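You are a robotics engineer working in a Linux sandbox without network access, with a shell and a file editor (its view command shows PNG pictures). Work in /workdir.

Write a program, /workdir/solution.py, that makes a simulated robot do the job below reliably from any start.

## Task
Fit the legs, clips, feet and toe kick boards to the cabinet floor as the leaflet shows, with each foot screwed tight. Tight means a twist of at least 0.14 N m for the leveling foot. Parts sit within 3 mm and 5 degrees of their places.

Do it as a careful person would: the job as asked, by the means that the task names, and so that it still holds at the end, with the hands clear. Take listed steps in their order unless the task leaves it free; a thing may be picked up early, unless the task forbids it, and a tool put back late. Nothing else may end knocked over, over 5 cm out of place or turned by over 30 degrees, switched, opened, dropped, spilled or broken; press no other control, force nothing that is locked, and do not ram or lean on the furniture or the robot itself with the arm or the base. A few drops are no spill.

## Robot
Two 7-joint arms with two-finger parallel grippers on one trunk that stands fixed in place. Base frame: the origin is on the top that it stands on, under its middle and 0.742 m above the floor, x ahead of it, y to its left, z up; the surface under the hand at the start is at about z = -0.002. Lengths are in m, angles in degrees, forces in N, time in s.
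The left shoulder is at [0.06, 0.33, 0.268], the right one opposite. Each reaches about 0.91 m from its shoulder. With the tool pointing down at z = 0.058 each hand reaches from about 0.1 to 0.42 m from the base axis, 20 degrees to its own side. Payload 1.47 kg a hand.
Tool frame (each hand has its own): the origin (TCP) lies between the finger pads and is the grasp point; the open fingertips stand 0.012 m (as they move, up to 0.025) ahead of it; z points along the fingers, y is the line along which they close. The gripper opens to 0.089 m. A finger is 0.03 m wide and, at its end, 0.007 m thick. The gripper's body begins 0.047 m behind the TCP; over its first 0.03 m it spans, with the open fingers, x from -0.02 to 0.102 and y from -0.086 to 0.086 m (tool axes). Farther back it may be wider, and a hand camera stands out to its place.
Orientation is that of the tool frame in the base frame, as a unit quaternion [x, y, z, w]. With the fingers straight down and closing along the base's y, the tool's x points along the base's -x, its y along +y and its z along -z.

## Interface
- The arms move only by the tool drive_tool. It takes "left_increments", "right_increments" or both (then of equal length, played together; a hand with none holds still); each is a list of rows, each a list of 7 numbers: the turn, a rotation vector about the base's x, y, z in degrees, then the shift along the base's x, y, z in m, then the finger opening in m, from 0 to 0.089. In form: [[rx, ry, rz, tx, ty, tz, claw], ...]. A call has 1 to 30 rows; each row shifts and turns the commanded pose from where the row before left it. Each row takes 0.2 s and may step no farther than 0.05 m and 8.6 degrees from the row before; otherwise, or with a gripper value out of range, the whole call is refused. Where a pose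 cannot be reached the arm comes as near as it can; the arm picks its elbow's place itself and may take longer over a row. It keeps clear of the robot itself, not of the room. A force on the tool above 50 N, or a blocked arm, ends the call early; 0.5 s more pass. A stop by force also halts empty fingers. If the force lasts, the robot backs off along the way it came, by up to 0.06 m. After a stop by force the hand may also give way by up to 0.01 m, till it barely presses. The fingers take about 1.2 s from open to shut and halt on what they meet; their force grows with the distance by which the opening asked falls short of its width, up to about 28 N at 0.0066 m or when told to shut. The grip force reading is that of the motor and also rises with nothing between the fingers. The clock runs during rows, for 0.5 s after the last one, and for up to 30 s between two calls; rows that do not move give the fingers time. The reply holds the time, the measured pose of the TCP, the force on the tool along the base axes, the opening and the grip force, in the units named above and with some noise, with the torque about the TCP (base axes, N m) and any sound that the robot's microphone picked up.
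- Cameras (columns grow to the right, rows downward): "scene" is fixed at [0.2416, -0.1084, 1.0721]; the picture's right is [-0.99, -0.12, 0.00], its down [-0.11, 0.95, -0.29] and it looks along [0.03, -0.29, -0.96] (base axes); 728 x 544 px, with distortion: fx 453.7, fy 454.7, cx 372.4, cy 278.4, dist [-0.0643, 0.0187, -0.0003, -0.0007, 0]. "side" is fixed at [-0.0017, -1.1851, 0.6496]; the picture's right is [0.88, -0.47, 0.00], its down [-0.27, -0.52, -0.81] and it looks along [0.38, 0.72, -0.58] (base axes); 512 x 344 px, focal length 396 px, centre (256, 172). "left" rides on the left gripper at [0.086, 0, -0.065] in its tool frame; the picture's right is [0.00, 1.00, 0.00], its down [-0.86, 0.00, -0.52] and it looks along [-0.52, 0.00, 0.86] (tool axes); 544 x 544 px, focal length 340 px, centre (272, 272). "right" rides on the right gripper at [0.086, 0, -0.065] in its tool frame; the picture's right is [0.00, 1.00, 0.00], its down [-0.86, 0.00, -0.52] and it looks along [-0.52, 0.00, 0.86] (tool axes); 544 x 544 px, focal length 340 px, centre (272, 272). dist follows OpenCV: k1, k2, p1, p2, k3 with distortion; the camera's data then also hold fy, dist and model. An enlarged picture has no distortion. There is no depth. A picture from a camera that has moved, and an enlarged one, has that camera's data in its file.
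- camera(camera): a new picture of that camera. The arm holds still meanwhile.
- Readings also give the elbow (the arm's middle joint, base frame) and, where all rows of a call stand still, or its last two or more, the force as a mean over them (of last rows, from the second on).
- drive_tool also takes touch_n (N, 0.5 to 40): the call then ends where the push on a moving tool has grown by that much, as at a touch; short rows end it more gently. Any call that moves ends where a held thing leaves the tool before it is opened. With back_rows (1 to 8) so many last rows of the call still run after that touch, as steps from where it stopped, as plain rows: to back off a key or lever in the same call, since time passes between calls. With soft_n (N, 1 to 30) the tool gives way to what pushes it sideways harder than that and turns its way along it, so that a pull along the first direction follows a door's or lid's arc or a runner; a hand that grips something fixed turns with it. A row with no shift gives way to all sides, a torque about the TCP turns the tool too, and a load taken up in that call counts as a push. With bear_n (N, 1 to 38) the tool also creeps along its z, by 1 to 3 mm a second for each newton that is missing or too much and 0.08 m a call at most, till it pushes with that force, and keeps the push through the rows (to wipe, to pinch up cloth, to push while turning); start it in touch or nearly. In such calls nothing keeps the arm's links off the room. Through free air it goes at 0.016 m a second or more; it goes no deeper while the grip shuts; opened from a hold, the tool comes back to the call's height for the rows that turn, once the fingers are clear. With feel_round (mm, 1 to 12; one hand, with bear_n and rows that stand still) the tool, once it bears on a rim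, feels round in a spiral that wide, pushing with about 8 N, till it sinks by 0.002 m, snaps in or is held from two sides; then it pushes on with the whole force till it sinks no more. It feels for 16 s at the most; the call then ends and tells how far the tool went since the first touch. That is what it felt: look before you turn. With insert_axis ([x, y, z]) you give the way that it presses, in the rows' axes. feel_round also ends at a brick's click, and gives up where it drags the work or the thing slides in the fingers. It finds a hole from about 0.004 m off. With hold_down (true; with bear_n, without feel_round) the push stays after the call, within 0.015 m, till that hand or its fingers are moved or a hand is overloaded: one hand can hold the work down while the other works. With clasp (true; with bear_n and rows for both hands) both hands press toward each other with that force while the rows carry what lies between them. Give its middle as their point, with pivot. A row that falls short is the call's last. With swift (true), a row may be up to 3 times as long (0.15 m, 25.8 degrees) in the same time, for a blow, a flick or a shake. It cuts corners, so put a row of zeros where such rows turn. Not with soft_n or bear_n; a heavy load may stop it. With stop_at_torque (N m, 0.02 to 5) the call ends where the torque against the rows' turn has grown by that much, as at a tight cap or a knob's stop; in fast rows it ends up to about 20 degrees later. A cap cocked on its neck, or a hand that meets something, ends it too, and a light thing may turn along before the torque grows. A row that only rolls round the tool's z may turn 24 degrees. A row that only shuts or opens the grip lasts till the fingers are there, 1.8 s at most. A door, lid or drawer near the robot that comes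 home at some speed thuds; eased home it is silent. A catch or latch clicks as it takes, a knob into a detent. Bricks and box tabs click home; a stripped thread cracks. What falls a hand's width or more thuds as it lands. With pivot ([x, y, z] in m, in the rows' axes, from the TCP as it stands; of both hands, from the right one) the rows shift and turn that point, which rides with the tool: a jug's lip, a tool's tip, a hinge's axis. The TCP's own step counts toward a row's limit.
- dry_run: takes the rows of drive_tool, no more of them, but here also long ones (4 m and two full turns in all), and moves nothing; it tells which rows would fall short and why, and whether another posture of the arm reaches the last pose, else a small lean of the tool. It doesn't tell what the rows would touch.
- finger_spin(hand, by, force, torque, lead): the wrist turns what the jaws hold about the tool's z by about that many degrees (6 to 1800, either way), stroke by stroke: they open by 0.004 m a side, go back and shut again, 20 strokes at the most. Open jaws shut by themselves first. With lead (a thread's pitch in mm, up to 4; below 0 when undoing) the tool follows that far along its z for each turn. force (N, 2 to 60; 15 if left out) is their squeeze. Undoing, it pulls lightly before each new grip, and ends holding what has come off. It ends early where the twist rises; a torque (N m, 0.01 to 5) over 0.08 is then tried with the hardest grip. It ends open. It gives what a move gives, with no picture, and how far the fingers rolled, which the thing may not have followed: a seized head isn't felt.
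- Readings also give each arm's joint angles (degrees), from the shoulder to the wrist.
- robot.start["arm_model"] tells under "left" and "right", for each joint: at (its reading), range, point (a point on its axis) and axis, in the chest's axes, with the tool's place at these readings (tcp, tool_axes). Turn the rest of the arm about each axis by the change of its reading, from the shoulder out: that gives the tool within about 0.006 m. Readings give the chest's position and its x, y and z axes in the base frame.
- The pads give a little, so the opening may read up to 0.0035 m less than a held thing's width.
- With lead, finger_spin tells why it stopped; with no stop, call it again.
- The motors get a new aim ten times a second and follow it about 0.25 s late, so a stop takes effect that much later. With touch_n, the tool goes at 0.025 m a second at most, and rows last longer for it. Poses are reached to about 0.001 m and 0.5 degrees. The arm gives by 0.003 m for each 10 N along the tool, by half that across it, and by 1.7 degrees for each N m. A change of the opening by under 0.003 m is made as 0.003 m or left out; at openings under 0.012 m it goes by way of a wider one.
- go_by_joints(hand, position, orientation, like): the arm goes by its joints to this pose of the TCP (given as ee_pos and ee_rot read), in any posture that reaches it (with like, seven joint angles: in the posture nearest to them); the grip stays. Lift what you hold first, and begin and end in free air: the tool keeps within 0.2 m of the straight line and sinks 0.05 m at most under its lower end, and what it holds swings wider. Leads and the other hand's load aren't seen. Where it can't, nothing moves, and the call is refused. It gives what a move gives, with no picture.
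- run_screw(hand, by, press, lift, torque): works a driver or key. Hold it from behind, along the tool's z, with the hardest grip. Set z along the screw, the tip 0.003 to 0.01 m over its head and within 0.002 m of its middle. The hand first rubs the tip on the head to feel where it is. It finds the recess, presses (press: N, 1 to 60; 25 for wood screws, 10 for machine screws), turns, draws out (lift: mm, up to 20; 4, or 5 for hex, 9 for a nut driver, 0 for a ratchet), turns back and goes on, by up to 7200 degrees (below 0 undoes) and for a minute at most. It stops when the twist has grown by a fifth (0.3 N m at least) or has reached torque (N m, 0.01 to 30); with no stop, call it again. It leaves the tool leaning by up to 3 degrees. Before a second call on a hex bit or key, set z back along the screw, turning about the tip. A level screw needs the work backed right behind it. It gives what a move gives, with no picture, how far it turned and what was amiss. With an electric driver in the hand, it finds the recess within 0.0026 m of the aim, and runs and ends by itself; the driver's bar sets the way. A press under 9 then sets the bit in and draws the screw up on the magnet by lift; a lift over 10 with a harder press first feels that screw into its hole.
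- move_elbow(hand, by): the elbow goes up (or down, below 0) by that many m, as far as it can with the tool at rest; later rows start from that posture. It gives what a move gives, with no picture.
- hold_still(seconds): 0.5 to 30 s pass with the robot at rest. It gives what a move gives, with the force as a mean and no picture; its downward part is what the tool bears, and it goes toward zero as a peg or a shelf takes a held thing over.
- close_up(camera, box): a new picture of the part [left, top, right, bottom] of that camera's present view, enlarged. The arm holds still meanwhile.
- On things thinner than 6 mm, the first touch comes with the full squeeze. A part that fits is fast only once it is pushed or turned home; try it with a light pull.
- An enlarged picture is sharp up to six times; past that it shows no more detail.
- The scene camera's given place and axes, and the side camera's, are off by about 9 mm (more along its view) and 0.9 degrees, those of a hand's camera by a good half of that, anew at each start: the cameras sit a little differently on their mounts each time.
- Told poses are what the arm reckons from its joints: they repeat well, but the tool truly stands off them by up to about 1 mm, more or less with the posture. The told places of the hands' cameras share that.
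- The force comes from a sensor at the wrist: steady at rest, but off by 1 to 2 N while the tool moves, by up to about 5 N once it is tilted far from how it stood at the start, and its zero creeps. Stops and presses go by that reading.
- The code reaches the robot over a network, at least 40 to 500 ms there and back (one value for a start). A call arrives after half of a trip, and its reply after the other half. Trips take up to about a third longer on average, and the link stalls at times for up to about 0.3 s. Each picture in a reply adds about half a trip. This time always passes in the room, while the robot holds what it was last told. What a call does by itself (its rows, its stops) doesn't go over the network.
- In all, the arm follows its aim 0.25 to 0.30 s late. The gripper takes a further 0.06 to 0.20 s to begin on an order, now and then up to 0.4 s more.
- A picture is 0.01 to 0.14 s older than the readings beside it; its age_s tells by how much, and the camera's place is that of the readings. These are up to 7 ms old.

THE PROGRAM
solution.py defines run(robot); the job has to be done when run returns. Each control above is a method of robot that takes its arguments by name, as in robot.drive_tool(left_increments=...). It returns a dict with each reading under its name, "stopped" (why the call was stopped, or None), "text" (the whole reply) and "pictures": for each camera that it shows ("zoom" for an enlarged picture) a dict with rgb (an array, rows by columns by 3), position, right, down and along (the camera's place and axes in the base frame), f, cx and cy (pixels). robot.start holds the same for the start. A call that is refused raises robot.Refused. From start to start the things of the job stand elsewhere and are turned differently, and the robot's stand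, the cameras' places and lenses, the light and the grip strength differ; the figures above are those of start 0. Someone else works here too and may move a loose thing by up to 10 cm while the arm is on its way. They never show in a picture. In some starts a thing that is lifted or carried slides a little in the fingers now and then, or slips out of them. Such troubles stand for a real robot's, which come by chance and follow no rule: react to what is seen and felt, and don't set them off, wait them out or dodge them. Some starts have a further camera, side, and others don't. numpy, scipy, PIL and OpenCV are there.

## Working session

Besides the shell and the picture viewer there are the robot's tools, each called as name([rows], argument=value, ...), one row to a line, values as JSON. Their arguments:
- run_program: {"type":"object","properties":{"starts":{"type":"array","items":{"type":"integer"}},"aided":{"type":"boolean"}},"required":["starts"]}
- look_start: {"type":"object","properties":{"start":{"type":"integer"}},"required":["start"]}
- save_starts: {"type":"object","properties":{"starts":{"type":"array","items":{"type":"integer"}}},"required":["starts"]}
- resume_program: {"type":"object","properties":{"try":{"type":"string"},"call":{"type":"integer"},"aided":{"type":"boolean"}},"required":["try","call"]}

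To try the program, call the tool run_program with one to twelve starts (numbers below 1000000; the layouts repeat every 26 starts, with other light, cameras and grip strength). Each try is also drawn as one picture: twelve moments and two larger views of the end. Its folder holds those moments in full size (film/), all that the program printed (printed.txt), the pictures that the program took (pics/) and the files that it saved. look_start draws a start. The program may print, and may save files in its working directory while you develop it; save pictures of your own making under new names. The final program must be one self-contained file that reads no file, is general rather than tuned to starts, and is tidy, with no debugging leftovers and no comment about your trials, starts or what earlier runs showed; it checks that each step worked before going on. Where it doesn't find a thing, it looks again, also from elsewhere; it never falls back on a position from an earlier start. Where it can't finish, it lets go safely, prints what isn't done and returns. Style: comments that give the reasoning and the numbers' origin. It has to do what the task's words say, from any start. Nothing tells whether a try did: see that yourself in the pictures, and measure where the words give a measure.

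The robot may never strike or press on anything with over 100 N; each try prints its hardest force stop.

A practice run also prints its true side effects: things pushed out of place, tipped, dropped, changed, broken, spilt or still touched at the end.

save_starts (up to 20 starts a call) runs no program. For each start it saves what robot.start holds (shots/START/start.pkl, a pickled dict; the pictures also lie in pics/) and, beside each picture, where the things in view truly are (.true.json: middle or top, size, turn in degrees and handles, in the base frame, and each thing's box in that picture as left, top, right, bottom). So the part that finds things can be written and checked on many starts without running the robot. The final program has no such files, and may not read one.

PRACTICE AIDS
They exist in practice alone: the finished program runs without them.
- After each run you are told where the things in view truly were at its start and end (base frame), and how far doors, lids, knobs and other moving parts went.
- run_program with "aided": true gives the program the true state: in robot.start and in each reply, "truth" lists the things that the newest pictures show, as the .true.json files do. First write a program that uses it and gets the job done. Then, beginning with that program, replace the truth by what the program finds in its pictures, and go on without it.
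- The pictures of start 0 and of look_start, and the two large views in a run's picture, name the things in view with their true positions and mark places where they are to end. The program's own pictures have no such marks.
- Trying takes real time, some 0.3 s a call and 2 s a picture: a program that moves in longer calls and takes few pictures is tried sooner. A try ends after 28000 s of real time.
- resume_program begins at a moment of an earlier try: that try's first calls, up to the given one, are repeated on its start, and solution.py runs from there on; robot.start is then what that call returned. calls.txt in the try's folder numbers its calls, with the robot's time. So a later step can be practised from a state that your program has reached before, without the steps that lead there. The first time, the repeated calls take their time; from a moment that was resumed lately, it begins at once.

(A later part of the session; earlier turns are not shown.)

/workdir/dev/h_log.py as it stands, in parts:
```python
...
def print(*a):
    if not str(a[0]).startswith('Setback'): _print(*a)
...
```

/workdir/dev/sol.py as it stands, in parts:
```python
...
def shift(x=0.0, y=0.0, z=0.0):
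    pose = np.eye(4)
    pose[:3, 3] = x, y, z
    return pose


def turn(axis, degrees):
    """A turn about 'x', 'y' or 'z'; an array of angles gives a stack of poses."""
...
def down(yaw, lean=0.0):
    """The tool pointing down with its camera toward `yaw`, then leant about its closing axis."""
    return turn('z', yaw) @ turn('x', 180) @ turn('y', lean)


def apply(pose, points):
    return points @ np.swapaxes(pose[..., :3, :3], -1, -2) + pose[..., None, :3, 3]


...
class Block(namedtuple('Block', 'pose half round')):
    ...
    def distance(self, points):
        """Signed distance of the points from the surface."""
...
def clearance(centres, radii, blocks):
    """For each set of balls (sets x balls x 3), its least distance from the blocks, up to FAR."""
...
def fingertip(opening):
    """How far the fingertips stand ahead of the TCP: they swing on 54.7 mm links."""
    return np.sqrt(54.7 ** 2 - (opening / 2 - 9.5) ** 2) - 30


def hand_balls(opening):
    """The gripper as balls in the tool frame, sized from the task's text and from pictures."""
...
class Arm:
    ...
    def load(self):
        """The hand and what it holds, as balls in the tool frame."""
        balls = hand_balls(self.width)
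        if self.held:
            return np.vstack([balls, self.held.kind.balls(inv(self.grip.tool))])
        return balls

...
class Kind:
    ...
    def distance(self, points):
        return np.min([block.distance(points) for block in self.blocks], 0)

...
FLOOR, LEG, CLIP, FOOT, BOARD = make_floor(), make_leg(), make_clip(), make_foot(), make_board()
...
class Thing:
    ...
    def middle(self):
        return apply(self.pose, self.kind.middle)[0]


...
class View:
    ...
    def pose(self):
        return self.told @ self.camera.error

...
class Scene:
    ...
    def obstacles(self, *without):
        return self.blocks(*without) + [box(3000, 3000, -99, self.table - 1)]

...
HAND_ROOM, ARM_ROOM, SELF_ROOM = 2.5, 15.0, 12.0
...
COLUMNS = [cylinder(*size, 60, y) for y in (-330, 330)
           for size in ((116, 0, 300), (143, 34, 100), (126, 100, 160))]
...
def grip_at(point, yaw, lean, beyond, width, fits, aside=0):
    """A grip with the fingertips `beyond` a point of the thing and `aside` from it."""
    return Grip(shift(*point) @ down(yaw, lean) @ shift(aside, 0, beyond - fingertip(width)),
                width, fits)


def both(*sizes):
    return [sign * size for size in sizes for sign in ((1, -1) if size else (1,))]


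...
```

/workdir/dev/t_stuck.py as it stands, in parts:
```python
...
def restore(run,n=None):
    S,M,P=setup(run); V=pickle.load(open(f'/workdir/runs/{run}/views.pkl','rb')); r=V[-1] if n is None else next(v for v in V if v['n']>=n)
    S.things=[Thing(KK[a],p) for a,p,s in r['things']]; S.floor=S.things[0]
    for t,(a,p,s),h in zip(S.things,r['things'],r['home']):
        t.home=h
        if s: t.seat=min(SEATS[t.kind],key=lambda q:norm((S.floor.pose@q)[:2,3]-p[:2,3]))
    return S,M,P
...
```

View /workdir/v/a.jpg

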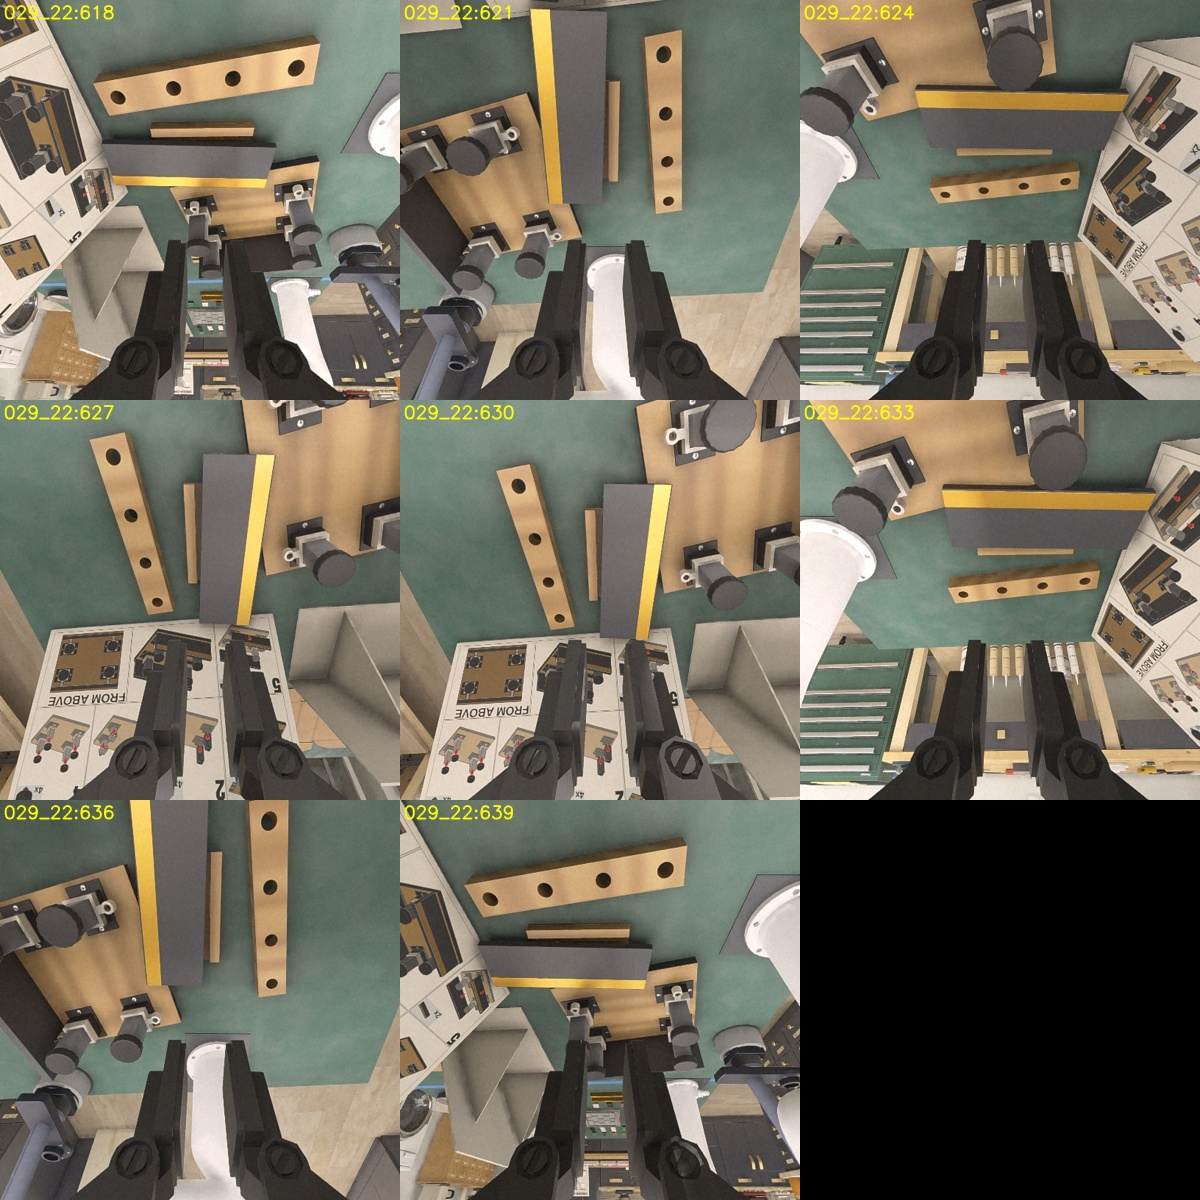

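save_starts(starts=[104,105,106,107,108,109,110,111,112,113,114,115,116,117,118,119,120,121,122,123])

```text
shots/104: start.pkl, pics/000_scene.true.json, pics/000_right.true.json, pics/000_left.true.json, pics/000_side.true.json
shots/105: start.pkl, pics/000_scene.true.json, pics/000_right.true.json, pics/000_left.true.json, pics/000_side.true.json
shots/106: start.pkl, pics/000_scene.true.json, pics/000_right.true.json, pics/000_left.true.json, pics/000_side.true.json
shots/107: start.pkl, pics/000_scene.true.json, pics/000_right.true.json, pics/000_left.true.json, pics/000_side.true.json
shots/108: start.pkl, pics/000_scene.true.json, pics/000_right.true.json, pics/000_left.true.json, pics/000_side.true.json
shots/109: start.pkl, pics/000_scene.true.json, pics/000_right.true.json, pics/000_left.true.json, pics/000_side.true.json
shots/110: start.pkl, pics/000_scene.true.json, pics/000_right.true.json, pics/000_left.true.json, pics/000_side.true.json
shots/111: start.pkl, pics/000_scene.true.json, pics/000_right.true.json, pics/000_left.true.json, pics/000_side.true.json
shots/112: start.pkl, pics/000_scene.true.json, pics/000_right.true.json, pics/000_left.true.json, pics/000_side.true.json
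shots/113: start.pkl, pics/000_scene.true.json, pics/000_right.true.json, pics/000_left.true.json, pics/000_side.true.json
shots/114: start.pkl, pics/000_scene.true.json, pics/000_right.true.json, pics/000_left.true.json, pics/000_side.true.json
shots/115: start.pkl, pics/000_scene.true.json, pics/000_right.true.json, pics/000_left.true.json, pics/000_side.true.json
shots/116: start.pkl, pics/000_scene.true.json, pics/000_right.true.json, pics/000_left.true.json, pics/000_side.true.json
shots/117: start.pkl, pics/000_scene.true.json, pics/000_right.true.json, pics/000_left.true.json, pics/000_side.true.json
shots/118: start.pkl, pics/000_scene.true.json, pics/000_right.true.json, pics/000_left.true.json, pics/000_side.true.json
shots/119: start.pkl, pics/000_scene.true.json, pics/000_right.true.json, pics/000_left.true.json, pics/000_side.true.json
shots/120: start.pkl, pics/000_scene.true.json, pics/000_right.true.json, pics/000_left.true.json, pics/000_side.true.json
shots/121: start.pkl, pics/000_scene.true.json, pics/000_right.true.json, pics/000_left.true.json, pics/000_side.true.json
shots/122: start.pkl, pics/000_scene.true.json, pics/000_right.true.json, pics/000_left.true.json, pics/000_side.true.json
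shots/123: start.pkl, pics/000_scene.true.json, pics/000_right.true.json, pics/000_left.true.json, pics/000_side.true.json
```

```bash
cd /workdir && ls shots | tr '\n' ' '; ls /tmp/fit*.pkl; ls runs | tr '\n' ' ' | tail -c 900; cat > dev/t_shift.py <<'E'
import sys,json,glob,os; import numpy as np
def truth(n):
    T={}
    for f in glob.glob(f'/workdir/shots/{n}/pics/*.true.json'):
        d=json.load(open(f))
        for t in (d if isinstance(d,list) else d.get('things',d)): T[t['name'],tuple(t['centre'])]=t
    return list(T.values())
if __name__=='__main__':
  for n in range(104,124):
    A=truth(n); B=truth(n%26) if os.path.exists(f'/workdir/shots/{n%26}') else []
    fa=[t for t in A if 'floor' in t['name']]; fb=[t for t in B if 'floor' in t['name']]
    s=''
    if fa and fb:
        s='d %s dyaw %.0f'%(np.round(1000*(np.array(fa[0]['centre'])-fb[0]['centre'])),fa[0]['yaw']-fb[0]['yaw'])
        ba=sorted([t for t in A if 'holder' in t['name']],key=lambda t:t['centre'][1]); bb=sorted([t for t in B if 'holder' in t['name']],key=lambda t:t['centre'][1])
        if ba and bb: s+=' holder %s %.0f'%(np.round(1000*(np.array(ba[0]['centre'])-bb[0]['centre'])),ba[0]['yaw']-bb[0]['yaw'])
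    print(n,n%26,len(A),[sum(k==t['name'].split()[-1] for t in A) for k in 'floor leg clip foot board holder stand leaflet'.split()],fa and fa[0]['centre'],s)
E
python3 dev/t_shift.py
```

```text
0 1 10 104 105 106 107 108 109 11 110 111 112 113 114 115 116 117 118 119 12 120 121 122 123 13 14 15 16 17 18 19 2 20 21 22 23 24 25 26 27 28 3 32 4 5 7 8 9 /tmp/fit0.pkl
/tmp/fit1.pkl
/tmp/fit13.pkl
/tmp/fit16.pkl
/tmp/fit19.pkl
/tmp/fit2.pkl
/tmp/fit21.pkl
/tmp/fit23.pkl
/tmp/fit4.pkl
/tmp/fit7.pkl
/tmp/fit8.pkl
/tmp/fit9.pkl
003_start0 004_start0 005_start0 006_start0 007_start0 008_start0 009_start0 009_start1 009_start2 009_start3 009_start4 009_start5 010_start0 010_start13 010_start16 010_start2 011_start1 011_start19 011_start21 011_start23 011_start4 011_start7 011_start8 011_start9 012_start0 013_start0 013_start13 013_start7 013_start8 014_start13 015_start13 016_start13 017_start0 018_start0 018_start13 018_start7 018_start8 019_start13 020_start13 021_start0 021_start3 021_start5 021_start8 022_start0 022_start3 022_start5 022_start8 023_start0 023_start26 023_start52 023_start78 024_start26 025_start26 026_start26 027_start26 028_start26 029_start10 029_start11 029_start12 029_start14 029_start15 029_start17 029_start18 029_start20 029_start22 029_start24 029_start25 029_start32 104 0 16 [1, 4, 4, 4, 2, 0, 0, 1] [0.32, -0.337, 0.016] d [ 0.  0. -2.] dyaw 0
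105 1 16 [1, 4, 4, 4, 2, 0, 0, 1] [0.274, -0.309, 0.013] d [0. 0. 3.] dyaw 0
106 2 16 [1, 4, 4, 4, 2, 0, 0, 1] [0.369, -0.144, 0.019] d [0. 0. 2.] dyaw 0
107 3 16 [1, 4, 4, 4, 2, 0, 0, 1] [0.359, -0.209, 0.014] d [ 0.  0. -3.] dyaw 0
108 4 16 [1, 4, 4, 4, 2, 0, 0, 1] [0.311, -0.362, 0.013] d [ 0.  0. -6.] dyaw 0
109 5 16 [1, 4, 4, 4, 2, 0, 0, 1] [0.349, -0.359, 0.017] d [1. 0. 0.] dyaw 0
110 6 16 [1, 4, 4, 4, 2, 0, 0, 1] [0.373, -0.313, 0.012] 
111 7 16 [1, 4, 4, 4, 2, 0, 0, 1] [0.335, -0.095, 0.015] d [0. 0. 5.] dyaw 0
112 8 16 [1, 4, 4, 4, 2, 0, 0, 1] [0.336, -0.209, 0.014] d [-22. 198.  -5.] dyaw 0
113 9 16 [1, 4, 4, 4, 2, 0, 0, 1] [0.327, 0.033, 0.013] d [ 0.  0. -2.] dyaw 0
114 10 16 [1, 4, 4, 4, 2, 0, 0, 1] [0.286, -0.208, 0.013] d [ 0.  0. -5.] dyaw 0
115 11 16 [1, 4, 4, 4, 2, 0, 0, 1] [0.313, -0.028, 0.011] d [ 0.  0. -7.] dyaw 0
116 12 16 [1, 4, 4, 4, 2, 0, 0, 1] [0.342, -0.355, 0.017] d [0. 0. 1.] dyaw 0
117 13 16 [1, 4, 4, 4, 2, 0, 0, 1] [0.359, -0.171, 0.014] d [ 0.  0. -1.] dyaw 0
118 14 16 [1, 4, 4, 4, 2, 1, 0, 0] [0.352, -0.035, 0.014] d [0. 0. 0.] dyaw 0
119 15 16 [1, 4, 4, 4, 2, 0, 1, 0] [0.288, -0.338, 0.014] d [ 0.  0. -4.] dyaw 0
120 16 16 [1, 4, 4, 4, 2, 0, 0, 1] [0.298, -0.001, 0.016] d [0. 0. 6.] dyaw 0
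121 17 16 [1, 4, 4, 4, 2, 0, 0, 1] [0.297, -0.338, 0.011] d [ 0.  0. -6.] dyaw 0
122 18 16 [1, 4, 4, 4, 2, 0, 0, 1] [0.302, 0.002, 0.015] d [0. 0. 2.] dyaw 0
123 19 16 [1, 4, 4, 4, 2, 0, 0, 1] [0.263, -0.616, 0.018] d [  14. -354.    0.] dyaw 0
```

save_starts(starts=[124,125,126,127,128,129,130,131,132,133,134,135,136,137,138,139,140,141,142,143])

```text
shots/124: start.pkl, pics/000_scene.true.json, pics/000_right.true.json, pics/000_left.true.json, pics/000_side.true.json
shots/125: start.pkl, pics/000_scene.true.json, pics/000_right.true.json, pics/000_left.true.json, pics/000_side.true.json
shots/126: start.pkl, pics/000_scene.true.json, pics/000_right.true.json, pics/000_left.true.json, pics/000_side.true.json
shots/127: start.pkl, pics/000_scene.true.json, pics/000_right.true.json, pics/000_left.true.json, pics/000_side.true.json
shots/128: start.pkl, pics/000_scene.true.json, pics/000_right.true.json, pics/000_left.true.json, pics/000_side.true.json
shots/129: start.pkl, pics/000_scene.true.json, pics/000_right.true.json, pics/000_left.true.json, pics/000_side.true.json
shots/130: start.pkl, pics/000_scene.true.json, pics/000_right.true.json, pics/000_left.true.json, pics/000_side.true.json
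shots/131: start.pkl, pics/000_scene.true.json, pics/000_right.true.json, pics/000_left.true.json, pics/000_side.true.json
shots/132: start.pkl, pics/000_scene.true.json, pics/000_right.true.json, pics/000_left.true.json, pics/000_side.true.json
shots/133: start.pkl, pics/000_scene.true.json, pics/000_right.true.json, pics/000_left.true.json, pics/000_side.true.json
shots/134: start.pkl, pics/000_scene.true.json, pics/000_right.true.json, pics/000_left.true.json, pics/000_side.true.json
shots/135: start.pkl, pics/000_scene.true.json, pics/000_right.true.json, pics/000_left.true.json, pics/000_side.true.json
shots/136: start.pkl, pics/000_scene.true.json, pics/000_right.true.json, pics/000_left.true.json, pics/000_side.true.json
shots/137: start.pkl, pics/000_scene.true.json, pics/000_right.true.json, pics/000_left.true.json, pics/000_side.true.json
shots/138: start.pkl, pics/000_scene.true.json, pics/000_right.true.json, pics/000_left.true.json, pics/000_side.true.json
shots/139: start.pkl, pics/000_scene.true.json, pics/000_right.true.json, pics/000_left.true.json, pics/000_side.true.json
shots/140: start.pkl, pics/000_scene.true.json, pics/000_right.true.json, pics/000_left.true.json, pics/000_side.true.json
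shots/141: start.pkl, pics/000_scene.true.json, pics/000_right.true.json, pics/000_left.true.json, pics/000_side.true.json
shots/142: start.pkl, pics/000_scene.true.json, pics/000_right.true.json, pics/000_left.true.json, pics/000_side.true.json
shots/143: start.pkl, pics/000_scene.true.json, pics/000_right.true.json, pics/000_left.true.json, pics/000_side.true.json
```

save_starts(starts=[144,145,146,147,148,149,150,151,152,153,154,155,156,157,158,159,160,161,162,163])

```text
shots/144: start.pkl, pics/000_scene.true.json, pics/000_right.true.json, pics/000_left.true.json, pics/000_side.true.json
shots/145: start.pkl, pics/000_scene.true.json, pics/000_right.true.json, pics/000_left.true.json, pics/000_side.true.json
shots/146: start.pkl, pics/000_scene.true.json, pics/000_right.true.json, pics/000_left.true.json, pics/000_side.true.json
shots/147: start.pkl, pics/000_scene.true.json, pics/000_right.true.json, pics/000_left.true.json, pics/000_side.true.json
shots/148: start.pkl, pics/000_scene.true.json, pics/000_right.true.json, pics/000_left.true.json, pics/000_side.true.json
shots/149: start.pkl, pics/000_scene.true.json, pics/000_right.true.json, pics/000_left.true.json, pics/000_side.true.json
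shots/150: start.pkl, pics/000_scene.true.json, pics/000_right.true.json, pics/000_left.true.json, pics/000_side.true.json
shots/151: start.pkl, pics/000_scene.true.json, pics/000_right.true.json, pics/000_left.true.json, pics/000_side.true.json
shots/152: start.pkl, pics/000_scene.true.json, pics/000_right.true.json, pics/000_left.true.json, pics/000_side.true.json
shots/153: start.pkl, pics/000_scene.true.json, pics/000_right.true.json, pics/000_left.true.json, pics/000_side.true.json
shots/154: start.pkl, pics/000_scene.true.json, pics/000_right.true.json, pics/000_left.true.json, pics/000_side.true.json
shots/155: start.pkl, pics/000_scene.true.json, pics/000_right.true.json, pics/000_left.true.json, pics/000_side.true.json
shots/156: start.pkl, pics/000_scene.true.json, pics/000_right.true.json, pics/000_left.true.json, pics/000_side.true.json
shots/157: start.pkl, pics/000_scene.true.json, pics/000_right.true.json, pics/000_left.true.json, pics/000_side.true.json
shots/158: start.pkl, pics/000_scene.true.json, pics/000_right.true.json, pics/000_left.true.json, pics/000_side.true.json
shots/159: start.pkl, pics/000_scene.true.json, pics/000_right.true.json, pics/000_left.true.json, pics/000_side.true.json
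shots/160: start.pkl, pics/000_scene.true.json, pics/000_right.true.json, pics/000_left.true.json, pics/000_side.true.json
shots/161: start.pkl, pics/000_scene.true.json, pics/000_right.true.json, pics/000_left.true.json, pics/000_side.true.json
shots/162: start.pkl, pics/000_scene.true.json, pics/000_right.true.json, pics/000_left.true.json, pics/000_side.true.json
shots/163: start.pkl, pics/000_scene.true.json, pics/000_right.true.json, pics/000_left.true.json, pics/000_side.true.json
```

save_starts(starts=[164,165,166,167,168,169,170,171,172,173,174,175,176,177,178,179,180,181,182,183])

```text
shots/164: start.pkl, pics/000_scene.true.json, pics/000_right.true.json, pics/000_left.true.json, pics/000_side.true.json
shots/165: start.pkl, pics/000_scene.true.json, pics/000_right.true.json, pics/000_left.true.json, pics/000_side.true.json
shots/166: start.pkl, pics/000_scene.true.json, pics/000_right.true.json, pics/000_left.true.json, pics/000_side.true.json
shots/167: start.pkl, pics/000_scene.true.json, pics/000_right.true.json, pics/000_left.true.json, pics/000_side.true.json
shots/168: start.pkl, pics/000_scene.true.json, pics/000_right.true.json, pics/000_left.true.json, pics/000_side.true.json
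shots/169: start.pkl, pics/000_scene.true.json, pics/000_right.true.json, pics/000_left.true.json, pics/000_side.true.json
shots/170: start.pkl, pics/000_scene.true.json, pics/000_right.true.json, pics/000_left.true.json, pics/000_side.true.json
shots/171: start.pkl, pics/000_scene.true.json, pics/000_right.true.json, pics/000_left.true.json, pics/000_side.true.json
shots/172: start.pkl, pics/000_scene.true.json, pics/000_right.true.json, pics/000_left.true.json, pics/000_side.true.json
shots/173: start.pkl, pics/000_scene.true.json, pics/000_right.true.json, pics/000_left.true.json, pics/000_side.true.json
shots/174: start.pkl, pics/000_scene.true.json, pics/000_right.true.json, pics/000_left.true.json, pics/000_side.true.json
shots/175: start.pkl, pics/000_scene.true.json, pics/000_right.true.json, pics/000_left.true.json, pics/000_side.true.json
shots/176: start.pkl, pics/000_scene.true.json, pics/000_right.true.json, pics/000_left.true.json, pics/000_side.true.json
shots/177: start.pkl, pics/000_scene.true.json, pics/000_right.true.json, pics/000_left.true.json, pics/000_side.true.json
shots/178: start.pkl, pics/000_scene.true.json, pics/000_right.true.json, pics/000_left.true.json, pics/000_side.true.json
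shots/179: start.pkl, pics/000_scene.true.json, pics/000_right.true.json, pics/000_left.true.json, pics/000_side.true.json
shots/180: start.pkl, pics/000_scene.true.json, pics/000_right.true.json, pics/000_left.true.json, pics/000_side.true.json
shots/181: start.pkl, pics/000_scene.true.json, pics/000_right.true.json, pics/000_left.true.json, pics/000_side.true.json
shots/182: start.pkl, pics/000_scene.true.json, pics/000_right.true.json, pics/000_left.true.json, pics/000_side.true.json
shots/183: start.pkl, pics/000_scene.true.json, pics/000_right.true.json, pics/000_left.true.json, pics/000_side.true.json
```

save_starts(starts=[184,185,186,187,188,189,190,191,192,193,194,195,196,197,198,199,200,201,202,203])

```text
shots/184: start.pkl, pics/000_scene.true.json, pics/000_right.true.json, pics/000_left.true.json, pics/000_side.true.json
shots/185: start.pkl, pics/000_scene.true.json, pics/000_right.true.json, pics/000_left.true.json, pics/000_side.true.json
shots/186: start.pkl, pics/000_scene.true.json, pics/000_right.true.json, pics/000_left.true.json, pics/000_side.true.json
shots/187: start.pkl, pics/000_scene.true.json, pics/000_right.true.json, pics/000_left.true.json, pics/000_side.true.json
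shots/188: start.pkl, pics/000_scene.true.json, pics/000_right.true.json, pics/000_left.true.json, pics/000_side.true.json
shots/189: start.pkl, pics/000_scene.true.json, pics/000_right.true.json, pics/000_left.true.json, pics/000_side.true.json
shots/190: start.pkl, pics/000_scene.true.json, pics/000_right.true.json, pics/000_left.true.json, pics/000_side.true.json
shots/191: start.pkl, pics/000_scene.true.json, pics/000_right.true.json, pics/000_left.true.json, pics/000_side.true.json
shots/192: start.pkl, pics/000_scene.true.json, pics/000_right.true.json, pics/000_left.true.json, pics/000_side.true.json
shots/193: start.pkl, pics/000_scene.true.json, pics/000_right.true.json, pics/000_left.true.json, pics/000_side.true.json
shots/194: start.pkl, pics/000_scene.true.json, pics/000_right.true.json, pics/000_left.true.json, pics/000_side.true.json
shots/195: start.pkl, pics/000_scene.true.json, pics/000_right.true.json, pics/000_left.true.json, pics/000_side.true.json
shots/196: start.pkl, pics/000_scene.true.json, pics/000_right.true.json, pics/000_left.true.json, pics/000_side.true.json
shots/197: start.pkl, pics/000_scene.true.json, pics/000_right.true.json, pics/000_left.true.json, pics/000_side.true.json
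shots/198: start.pkl, pics/000_scene.true.json, pics/000_right.true.json, pics/000_left.true.json, pics/000_side.true.json
shots/199: start.pkl, pics/000_scene.true.json, pics/000_right.true.json, pics/000_left.true.json, pics/000_side.true.json
shots/200: start.pkl, pics/000_scene.true.json, pics/000_right.true.json, pics/000_left.true.json, pics/000_side.true.json
shots/201: start.pkl, pics/000_scene.true.json, pics/000_right.true.json, pics/000_left.true.json, pics/000_side.true.json
shots/202: start.pkl, pics/000_scene.true.json, pics/000_right.true.json, pics/000_left.true.json, pics/000_side.true.json
shots/203: start.pkl, pics/000_scene.true.json, pics/000_right.true.json, pics/000_left.true.json, pics/000_side.true.json
```

```bash
cd /workdir && cat > /tmp/a.py <<'E'
import sys; sys.path.insert(0,'/workdir/dev')
from t_shift import *
N=sorted(int(x) for x in os.listdir('shots'))
for L in range(26):
    G=[]
    for n in N:
        if n%26!=L: continue
        A=[t for t in truth(n) if t['name'].split()[-1] in 'floor leg clip foot board']
        f=[t for t in A if 'floor' in t['name']][0]
        P=np.array([t['centre'][:2] for t in A])*1000
        for g in G:
            if len(g[1])==len(P) and np.linalg.norm(P[:,None]-g[1],axis=2).min(1).max()<4: g[0].append(n); break
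        else: G.append(([n],P,np.array(f['centre'][:2])*1000,f['yaw']))
    s=''
    for g in G:
        rel=np.linalg.norm((g[1]-g[2])[:,None]-(G[0][1]-G[0][2]),axis=2).min(1).max()
        s+=' | %s f(%d,%d) n%d y[%d,%d] x[%d,%d] rel%d'%(','.join(map(str,g[0])),*g[2],len(g[1]),g[1][:,1].min(),g[1][:,1].max(),g[1][:,0].min(),g[1][:,0].max(),rel)
    print(L,s)
E
python3 /tmp/a.py
```

```text
0  | 0,26,104 f(320,-337) n15 y[-825,17] x[86,454] rel0 | 130,182 f(269,-288) n15 y[-776,66] x[34,403] rel1 | 156 f(318,-237) n15 y[-725,117] x[83,451] rel1
1  | 1,27,105,131,157,183 f(274,-309) n15 y[-767,11] x[54,505] rel0
2  | 2 f(369,-144) n14 y[-585,222] x[87,500] rel0 | 28,106,132,158,184 f(369,-144) n15 y[-585,224] x[87,500] rel179
3  | 3,107,133,159,185 f(359,-209) n15 y[-672,187] x[76,473] rel0
4  | 4,108,134,160,186 f(311,-362) n15 y[-849,-54] x[36,438] rel0
5  | 5,109,135,161,187 f(348,-359) n15 y[-788,37] x[86,469] rel0
6  | 32,110,136,162,188 f(373,-313) n15 y[-796,89] x[87,491] rel0
7  | 7,111,137,163,189 f(335,-95) n15 y[-548,247] x[95,481] rel0
8  | 8,164 f(358,-407) n15 y[-881,-88] x[107,502] rel0 | 112,138,190 f(336,-209) n15 y[-682,111] x[85,479] rel1
9  | 9,113,139,165,191 f(327,33) n15 y[-419,476] x[93,448] rel0
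10  | 10,114,140,166,192 f(286,-208) n15 y[-671,167] x[-1,449] rel0
11  | 11,115,141,167,193 f(313,-28) n15 y[-508,409] x[73,454] rel0
12  | 12,116,142,168,194 f(342,-355) n15 y[-814,75] x[80,483] rel0
13  | 13,117,143,169,195 f(359,-171) n15 y[-676,157] x[93,493] rel0
14  | 14,118,144,170,196 f(352,-35) n15 y[-516,332] x[49,441] rel0
15  | 15,119,145,171,197 f(288,-338) n15 y[-841,83] x[10,408] rel0
16  | 16,120,146,172,198 f(298,-1) n15 y[-458,410] x[81,402] rel0
17  | 17,121,147,173,199 f(297,-338) n15 y[-780,96] x[57,446] rel0
18  | 18,122,148,174,200 f(302,2) n15 y[-476,347] x[139,463] rel0
19  | 19,149,175,201 f(249,-262) n15 y[-727,131] x[4,394] rel0 | 123 f(263,-616) n15 y[-1080,-222] x[18,409] rel1
20  | 20,124,150,176,202 f(330,-58) n15 y[-526,372] x[18,410] rel0
21  | 21,125,151,177,203 f(277,-322) n15 y[-798,59] x[42,386] rel0
22  | 22,126,152,178 f(274,-116) n15 y[-591,224] x[72,476] rel0
23  | 23,127,153,179 f(302,-267) n15 y[-730,11] x[17,361] rel0
24  | 24,128 f(292,-318) n15 y[-780,106] x[-3,361] rel0 | 154,180 f(282,-418) n15 y[-879,7] x[-13,351] rel1
25  | 25,129,155,181 f(301,-181) n15 y[-643,241] x[15,422] rel0
```

```bash
cd /workdir && cat dev/mont.py | head -8; ls shots/123/pics; python3 dev/mont.py v/a.jpg 2 1 shots/123/pics/000_scene.png shots/123/pics/000_side.png shots/123/pics/000_right.png shots/123/pics/000_left.png; python3 - <<'E'
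import sys; sys.path.insert(0,'/workdir/dev')
from t_shift import *
print(*['%s %s %s;'%(t['name'].split()[-1],np.int32(np.array(t['centre'][:2])*1000),t['yaw']) for t in truth(123)])
import pickle
for n in (123,154,130,112,105,113):
    s=pickle.load(open(f'/workdir/shots/{n}/start.pkl','rb')); print(n,s['left_ee_pos'],s['right_ee_pos'],s['left_joint angles'],s['right_joint angles'])
E
```

```text
import sys,cv2,numpy as np
# mont.py out cols scale files...
out=sys.argv[1];cols=int(sys.argv[2]);sc=float(sys.argv[3])
ims=[]
for f in sys.argv[4:]:
    crop=None
    if ':' in f:
        f,c=f.split(':');crop=list(map(int,c.split(',')))
000_left.json
000_left.png
000_left.true.json
000_right.json
000_right.png
000_right.true.json
000_scene.json
000_scene.png
000_scene.true.json
000_side.json
000_side.png
000_side.true.json
floor [ 263 -616] -96.0; leg [ 268 -313] -25.0; clip [  116 -1026] 19.0; leg [ 108 -575] 129.0; clip [ 195 -997] -2.0; leg [ 110 -519] -27.0; clip [  332 -1010] 99.0; leg [ 287 -222] -39.0; clip [  204 -1080] -98.0; board [ 409 -308] -96.0; board [  57 -815] 169.0; foot [   18 -1002] -135.0; foot [  29 -907] -174.0; foot [ 258 -989] 85.0; foot [ 351 -918] -91.0; leaflet [587  31] -96.0;
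123 [0.4625, -0.0057, 0.2553] [0.0683, -0.7304, 0.3492] [25.2, 9.8, 15.9, 100.8, -2.8, 69.8, -138.2] [-86.9, -15.0, -1.6, 112.7, -0.4, 82.3, 91.6]
154 [0.4556, -0.0823, 0.2497] [0.0691, -0.7308, 0.2879] [41.9, 19.1, 5.2, 88.8, -1.8, 72.1, -132.7] [-90.1, -15.1, 1.3, 122.7, 0.3, 72.3, 90.9]
130 [0.4628, -0.0143, 0.3106] [0.0681, -0.7304, 0.3338] [28.5, 10.3, 13.5, 91.1, -2.5, 78.9, -137.7] [-87.1, -15.2, -1.5, 115.2, -0.3, 80.0, 91.5]
112 [0.3858, -0.0664, 0.324] [0.0684, -0.7306, 0.3303] [47.1, 6.7, 3.8, 93.1, -0.4, 80.2, -129.1] [-85.3, -15.3, -3.0, 115.9, -0.8, 79.3, 91.9]
105 [0.4631, -0.002, 0.3421] [0.0684, -0.7303, 0.3097] [28.4, 9.0, 12.4, 87.5, -1.9, 83.6, -139.1] [-87.2, -15.3, -1.4, 119.3, -0.4, 76.0, 91.5]
113 [0.4697, 0.1425, 0.2658] [0.4133, -0.2082, 0.2446] [29.6, -5.0, -4.8, 116.3, -0.5, 68.6, -155.0] [88.4, -39.5, -56.4, 131.3, -33.3, 75.9, -131.8]
```

View /workdir/v/a.jpg

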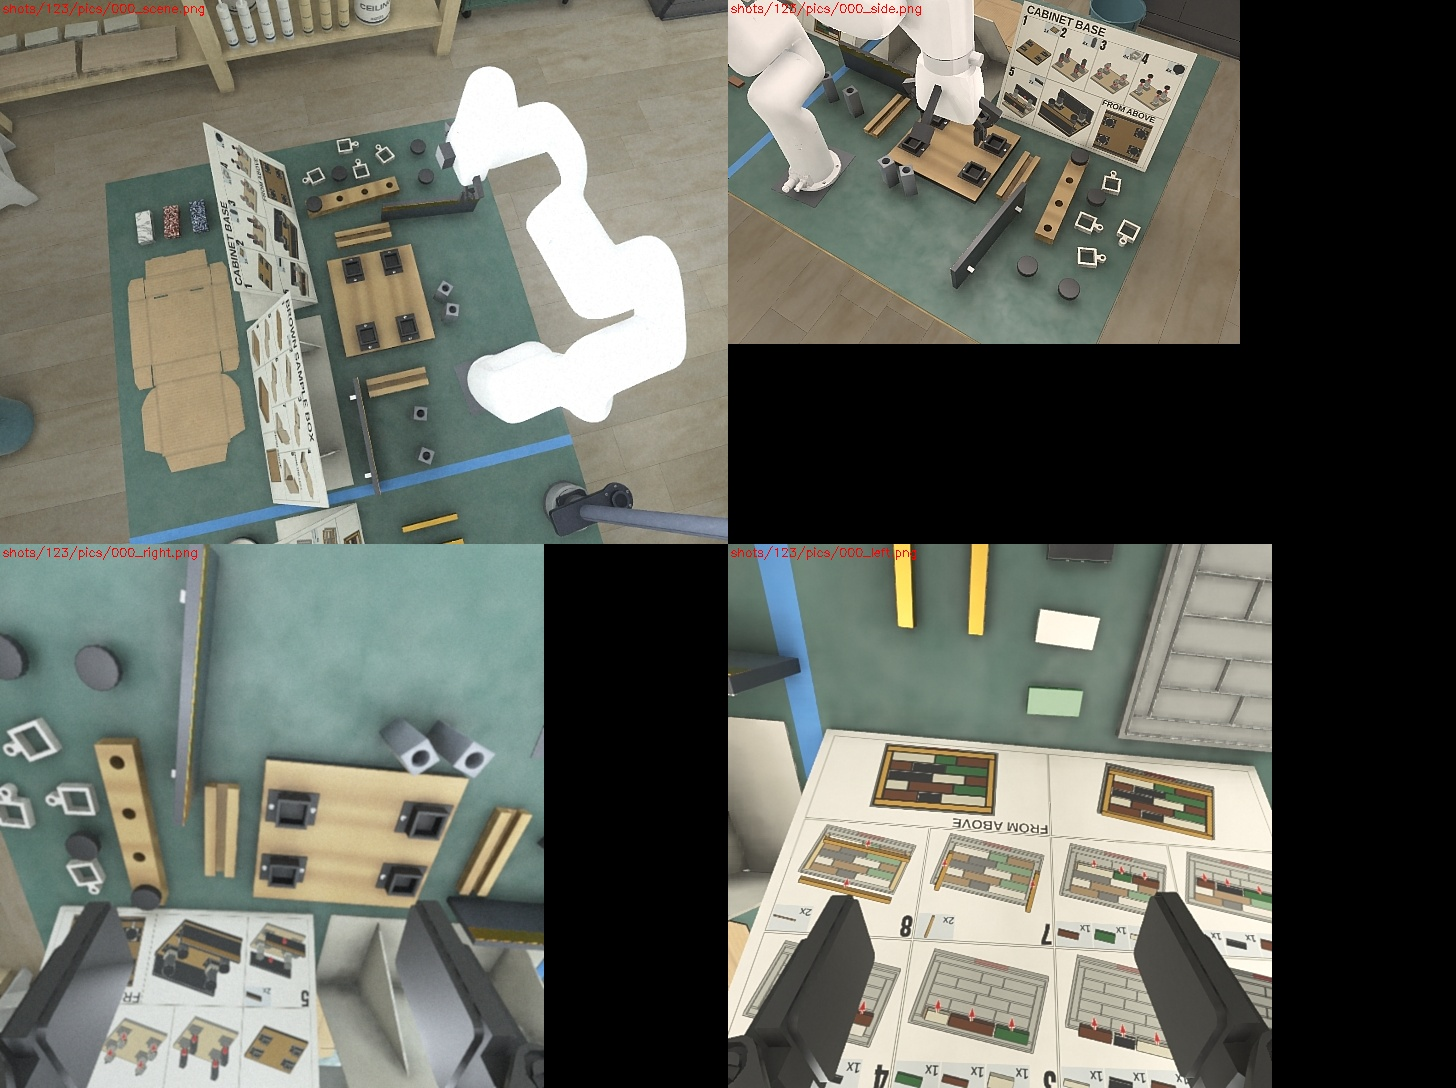

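```bash
cd /workdir; cat dev/t_self.py; sed -n 1,27p dev/h_self.py; python3 dev/t_stuck.py 029_start32 87 -238; tail -qn1 runs/029_*/log.txt | cut -c1-80; grep "leg \[" runs/029_start32/log.txt
```

```text
import sys; sys.path.insert(0,'/workdir/dev')
from vt import *
import collections,re
O=pickle.load(open('/workdir/runs/017_start0/self.pkl','rb'))
rows=collections.defaultdict(str)
for w,yaw,lean,z,r,q,txt in O:
    if w!=46 or yaw<0: continue
    H=hand_balls(w); c=apply(shift(60+r,-330,z)@down(yaw,lean),H[:,:3]); d=norm(c[:,:2]-[60,-330],axis=1)-H[:,3]; d[c[:,2]>300]=999; i=d.argmin()
    rows[w,yaw,lean]+=' |%s r%3.0f ax%3.0f@%3.0f t%4.0f'%('B' if 'body' in txt else '-',r,d[i],c[i,2],H[i,2])
for k,v in rows.items(): print('%d %4d %3d'%k,v)
print(collections.Counter(re.sub(r'[-\d.]+','#',t[-1])[-150:] for t in O).most_common(3))
import pickle
def run(robot):
    S=Scene(); m=Mover(robot,S); out=[]; arm=m.arms[0]
    m.rise(m.arms[1],60)
    for w in (46,60):
      m.fingers(arm,w)
      for yaw in (0,30,60,90,120,150,180,-120,-90,-60):
        r=m.reach(arm,[shift(330,-330,330)@down(yaw)],hand_balls(89),S.skyline())
        if not r: print('no',yaw); continue
        m.travel(arm,r[0][0])
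        for lean in (0,20,-20,35,-35,50,-50):
            if lean and (down(yaw,lean)[0,2]>-0.1): continue
            for z in (22,50,80,160):
                def tool(r): return shift(60+r,-330,z)@down(yaw,lean)
                def ok(r):
                    P=[arm.tool,tool(260),tool(r)]; rows=[]
                    for a,b in zip(P,P[1:]):
                        s=step_to(a,b); rows.append([*map(float,s[3:]),*map(float,s[:3]/1000),w/1000])
                    t=robot.dry_run(right_increments=rows)['text']
                    return 'every row is in reach' in t,t
                lo,hi=50,210; txt=''
                while hi-lo>2.6:
                    mid=(lo+hi)/2; o,t=ok(mid)
                    if o: hi=mid
                    else: lo=mid; txt=t
                out.append((w,yaw,lean,z,hi,arm.joints,txt))
    pickle.dump(out,open('self.pkl','wb'))
g9 spin 180 col -7.8 blocks 16.9 board [ -7.8 -16.4] fits True w 30 [-20.1   0.   78.1] [ 0.71 -0.   -0.71]
g47 spin 180 col -8.0 blocks 22.1 board [ -8.  -16.9] fits False w 30 [-20.24   0.    97.48] [ 0.77 -0.   -0.64]
g27 spin 180 col -8.0 blocks 8.6 board [ -8.  -17.1] fits False w 30 [-20.24   0.    79.48] [ 0.77 -0.   -0.64]
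g17 spin 180 col -8.0 blocks -2.2 board [ -8.  -15.5] fits False w 30 [-20.24   0.    59.48] [ 0.77 -0.   -0.64]
g7 spin 180 col -11.2 blocks 16.4 board [-11.2 -19.2] fits True w 30 [-16.21   0.    74.21] [ 0.71 -0.   -0.71]
g9 spin 270 col -11.9 blocks 33.4 cabinet floor [-11.9 -20.5] fits True w 30 [-20.1   0.   78.1] [ 0.71 -0.   -0.71]
[]
[[310.0, 20.0], [230.0, 10.0], [180.0, -30.0], [370.0, 0.0], [120.0, -110.0], [270.0, -40.0], [90.0, -630.0], [330.0, -50.0], [200.0, 150.0], [170.0, -620.0], [100.0, -810.0], [140.0, 140.0]]
False False
 646 1543.3 end real 2191 cpu 111
 684 1456.2 end real 1996 cpu 185
 563 1301.6 end real 1928 cpu 93
 744 1757.4 end real 2218 cpu 195
 666 1500.9 end real 2078 cpu 93
 701 1513.2 end real 2161 cpu 107
 655 1592.2 end real 2198 cpu 143
 737 1658.3 end real 2345 cpu 142
 653 1673.3 end real 2276 cpu 143
 618 1422.4 end real 1945 cpu 94
  92  138.8    r d1(0.0 0.0 0.0 0.0)  [300.3 -180.3 178.7|79.4 t0.3] F 0.1 -0.2 
 178  367.4 end real 833 cpu 92
  82  129.9    leg [279.0 88.9 0.0|61.3 t0.0]
  82  129.9    leg [144.9 -59.9 0.0|28.2 t0.0]
  82  129.9    leg [86.0 -238.0 0.0|34.7 t0.0]
  82  129.9    leg [95.3 -132.0 0.0|28.4 t0.0]
```

```bash
cd /workdir && cat > /tmp/a.py <<'E'
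import sys; sys.path.insert(0,'/workdir/dev')
from t_stuck import *
import collections
O=pickle.load(open('/workdir/runs/017_start0/self.pkl','rb'))
rows=collections.defaultdict(str)
for w,yaw,lean,z,r,q,txt in O:
    if w!=46 or abs(lean)<35: continue
    H=hand_balls(w); c=apply(shift(60+r,-330,z)@down(yaw,lean),H[:,:3])
    rows[w,yaw,lean]+=' |%s r%3.0f c%5.1f'%('B' if 'body' in txt else '-',r,clearance(c[None],H[:,3],COLUMNS)[0])
for k,v in rows.items(): print('%d %4d %3d'%k,v)
print([t[-1] for t in O if 'body' in t[-1]][0][-300:])
S,M,P=restore('029_start32'); t=min(S.things[1:],key=lambda t:norm(t.middle()[:2]-[87,-238]))
R=[]
for gape,z,lean,beyond,aside,sp in itertools.product((16,6),(58,74),both(20,35,45,55),(-8,-4,1.5,10),both(0,10),(0,90,180,270)):
    g=grip_at((0,0,z),0,lean,beyond,30,True,aside); b=np.vstack([hand_balls(30),hand_balls(30+gape)]); T=t.pose@turn('z',sp)@g.tool; c=apply(T[None],b[:,:3])
    pad=np.array([(x,0,fingertip(30)-k) for x in range(-14,15,2) for k in range(1,36,2)]); area=4*(LEG.distance(apply(g.tool,pad))<0).sum()
    if area>180: R.append((round(min(clearance(c,b[:,3],COLUMNS)[0]-SELF_ROOM,clearance(c,b[:,3],S.obstacles(t))[0]-HAND_ROOM),1),gape,z,lean,beyond,aside,sp,int(area)))
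for r in sorted(R,reverse=True)[:14]: print(r)
E
python3 /tmp/a.py
```

```text
46    0 -35  |B r 90 c 10.8 |B r105 c 13.0 |B r105 c 13.0 |B r 95 c 12.0
46    0 -50  |B r 90 c  8.7 |B r105 c 11.3 |B r105 c 11.3 |B r 95 c 10.3
46   30 -35  |B r102 c  7.6 |B r120 c 14.3 |B r120 c 14.3 |B r108 c 10.4
46   30 -50  |B r102 c  6.3 |B r120 c 12.7 |B r120 c 12.7 |B r108 c  8.8
46   60 -35  |B r115 c  9.2 |B r122 c 12.3 |B r122 c 12.3 |B r112 c 10.8
46   60 -50  |B r115 c  9.0 |B r122 c 12.2 |B r122 c 12.2 |B r112 c 10.7
46  120  35  |B r115 c  9.2 |B r122 c 12.3 |B r122 c 12.3 |B r110 c  8.3
46  120  50  |B r115 c  9.0 |B r122 c 12.2 |B r122 c 12.2 |B r112 c 10.7
46  150  35  |B r112 c -0.2 |B r120 c  9.0 |B r120 c 12.2 |B r108 c -0.1
46  150  50  |B r102 c  6.3 |B r120 c 12.7 |B r120 c 12.7 |B r110 c 11.3
46  180  35  |B r112 c -5.9 |B r112 c -2.9 |B r108 c -5.9 |B r115 c  1.6
46  180  50  |B r 90 c  4.0 |B r105 c 11.3 |B r105 c 11.3 |B r 95 c 10.3
46 -120  35  |B r115 c  9.2 |B r122 c 12.3 |B r122 c 12.3 |B r110 c  8.3
46 -120  50  |B r112 c  7.3 |B r122 c 12.2 |B r122 c 12.2 |B r112 c 10.7
46  -60 -35  |B r115 c  9.2 |B r122 c 12.3 |B r122 c 12.3 |B r110 c  8.3
46  -60 -50  |B r115 c  9.0 |B r122 c 12.2 |B r122 c 12.2 |B r112 c 10.7
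right hand would fall short: row 2 (row 2: the arm would meet the robot's body; short by 0.021 m and 0.0 degrees; another posture of the arm reaches the last pose)
(np.float64(0.1), 6, 74, 45, -4, -10, 180, 200)
(np.float64(0.1), 6, 58, 45, -4, -10, 180, 264)
(np.float64(-1.3), 16, 74, 45, -4, -10, 180, 200)
(np.float64(-1.3), 16, 58, 45, -4, -10, 180, 264)
(np.float64(-1.5), 6, 58, -20, -8, 10, 0, 296)
(np.float64(-1.8), 16, 58, 35, -8, -10, 180, 224)
(np.float64(-1.8), 6, 58, 35, -8, -10, 180, 224)
(np.float64(-2.7), 6, 58, -20, -4, 10, 0, 372)
(np.float64(-2.9), 6, 74, 55, -4, -10, 270, 204)
(np.float64(-2.9), 6, 74, -55, -4, 10, 90, 204)
(np.float64(-2.9), 6, 58, 55, -4, -10, 270, 228)
(np.float64(-2.9), 6, 58, 35, -8, -10, 270, 224)
(np.float64(-2.9), 6, 58, -35, -8, 10, 90, 224)
(np.float64(-2.9), 6, 58, -55, -4, 10, 90, 228)
```

```bash
cd /workdir && cat > /tmp/a.py <<'E'
import sys; sys.path.insert(0,'/workdir/dev')
from t_stuck import *
S,M,P=restore('029_start32'); t=min(S.things[1:],key=lambda t:norm(t.middle()[:2]-[87,-238]))
for gape,deep in itertools.product((16,6),(8,10,12,15)):
  R=[]
  for z,lean,sp in itertools.product((40,60,75),both(20,30,45,55),(0,90,180,270)):
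    # the pad's forward corner lies `deep` in from the leg's side
    s=np.sign(lean); g=grip_at((s*(deep-15),0,z),0,lean,0,30,True,-15*s); b=np.vstack([hand_balls(30),hand_balls(30+gape)]); T=t.pose@turn('z',sp)@g.tool; c=apply(T[None],b[:,:3])
    pad=np.array([(x,0,fingertip(30)-k) for x in range(-14,15,2) for k in range(1,36,2)]); area=4*(LEG.distance(apply(g.tool,pad))<0).sum()
    R.append((float(round(min(clearance(c,b[:,3],COLUMNS)[0]-SELF_ROOM,clearance(c,b[:,3],S.obstacles(t))[0]-HAND_ROOM),1)),z,lean,sp,int(area)))
  print(gape,deep,sorted(R,reverse=True)[:4])
E
python3 /tmp/a.py
```

```text
16 8 [(5.8, 75, 45, 180, 60), (4.9, 75, -20, 0, 76), (0.2, 75, 55, 270, 68), (0.2, 75, 45, 270, 60)]
16 10 [(3.9, 75, 45, 180, 112), (3.0, 75, -20, 0, 100), (0.8, 60, 45, 180, 112), (0.2, 60, -20, 0, 152)]
16 12 [(2.1, 75, 45, 180, 144), (1.8, 60, 45, 180, 144), (1.2, 75, -20, 0, 128), (0.5, 60, -20, 0, 208)]
16 15 [(-0.7, 75, 45, 180, 212), (-0.7, 60, 45, 180, 220), (-1.6, 75, -20, 0, 176), (-1.6, 60, -20, 0, 300)]
6 8 [(7.1, 75, 45, 180, 60), (6.5, 75, -20, 0, 76), (2.4, 75, 45, 270, 60), (2.4, 75, -45, 90, 60)]
6 10 [(5.3, 75, 45, 180, 112), (4.7, 75, -20, 0, 100), (0.8, 75, 45, 270, 112), (0.8, 75, -45, 90, 112)]
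6 12 [(3.5, 75, 45, 180, 144), (2.9, 75, -20, 0, 128), (1.8, 60, 45, 180, 144), (0.5, 60, -20, 0, 208)]
6 15 [(0.8, 75, 45, 180, 212), (0.8, 60, 45, 180, 220), (0.2, 75, -20, 0, 176), (0.2, 60, -20, 0, 300)]
```

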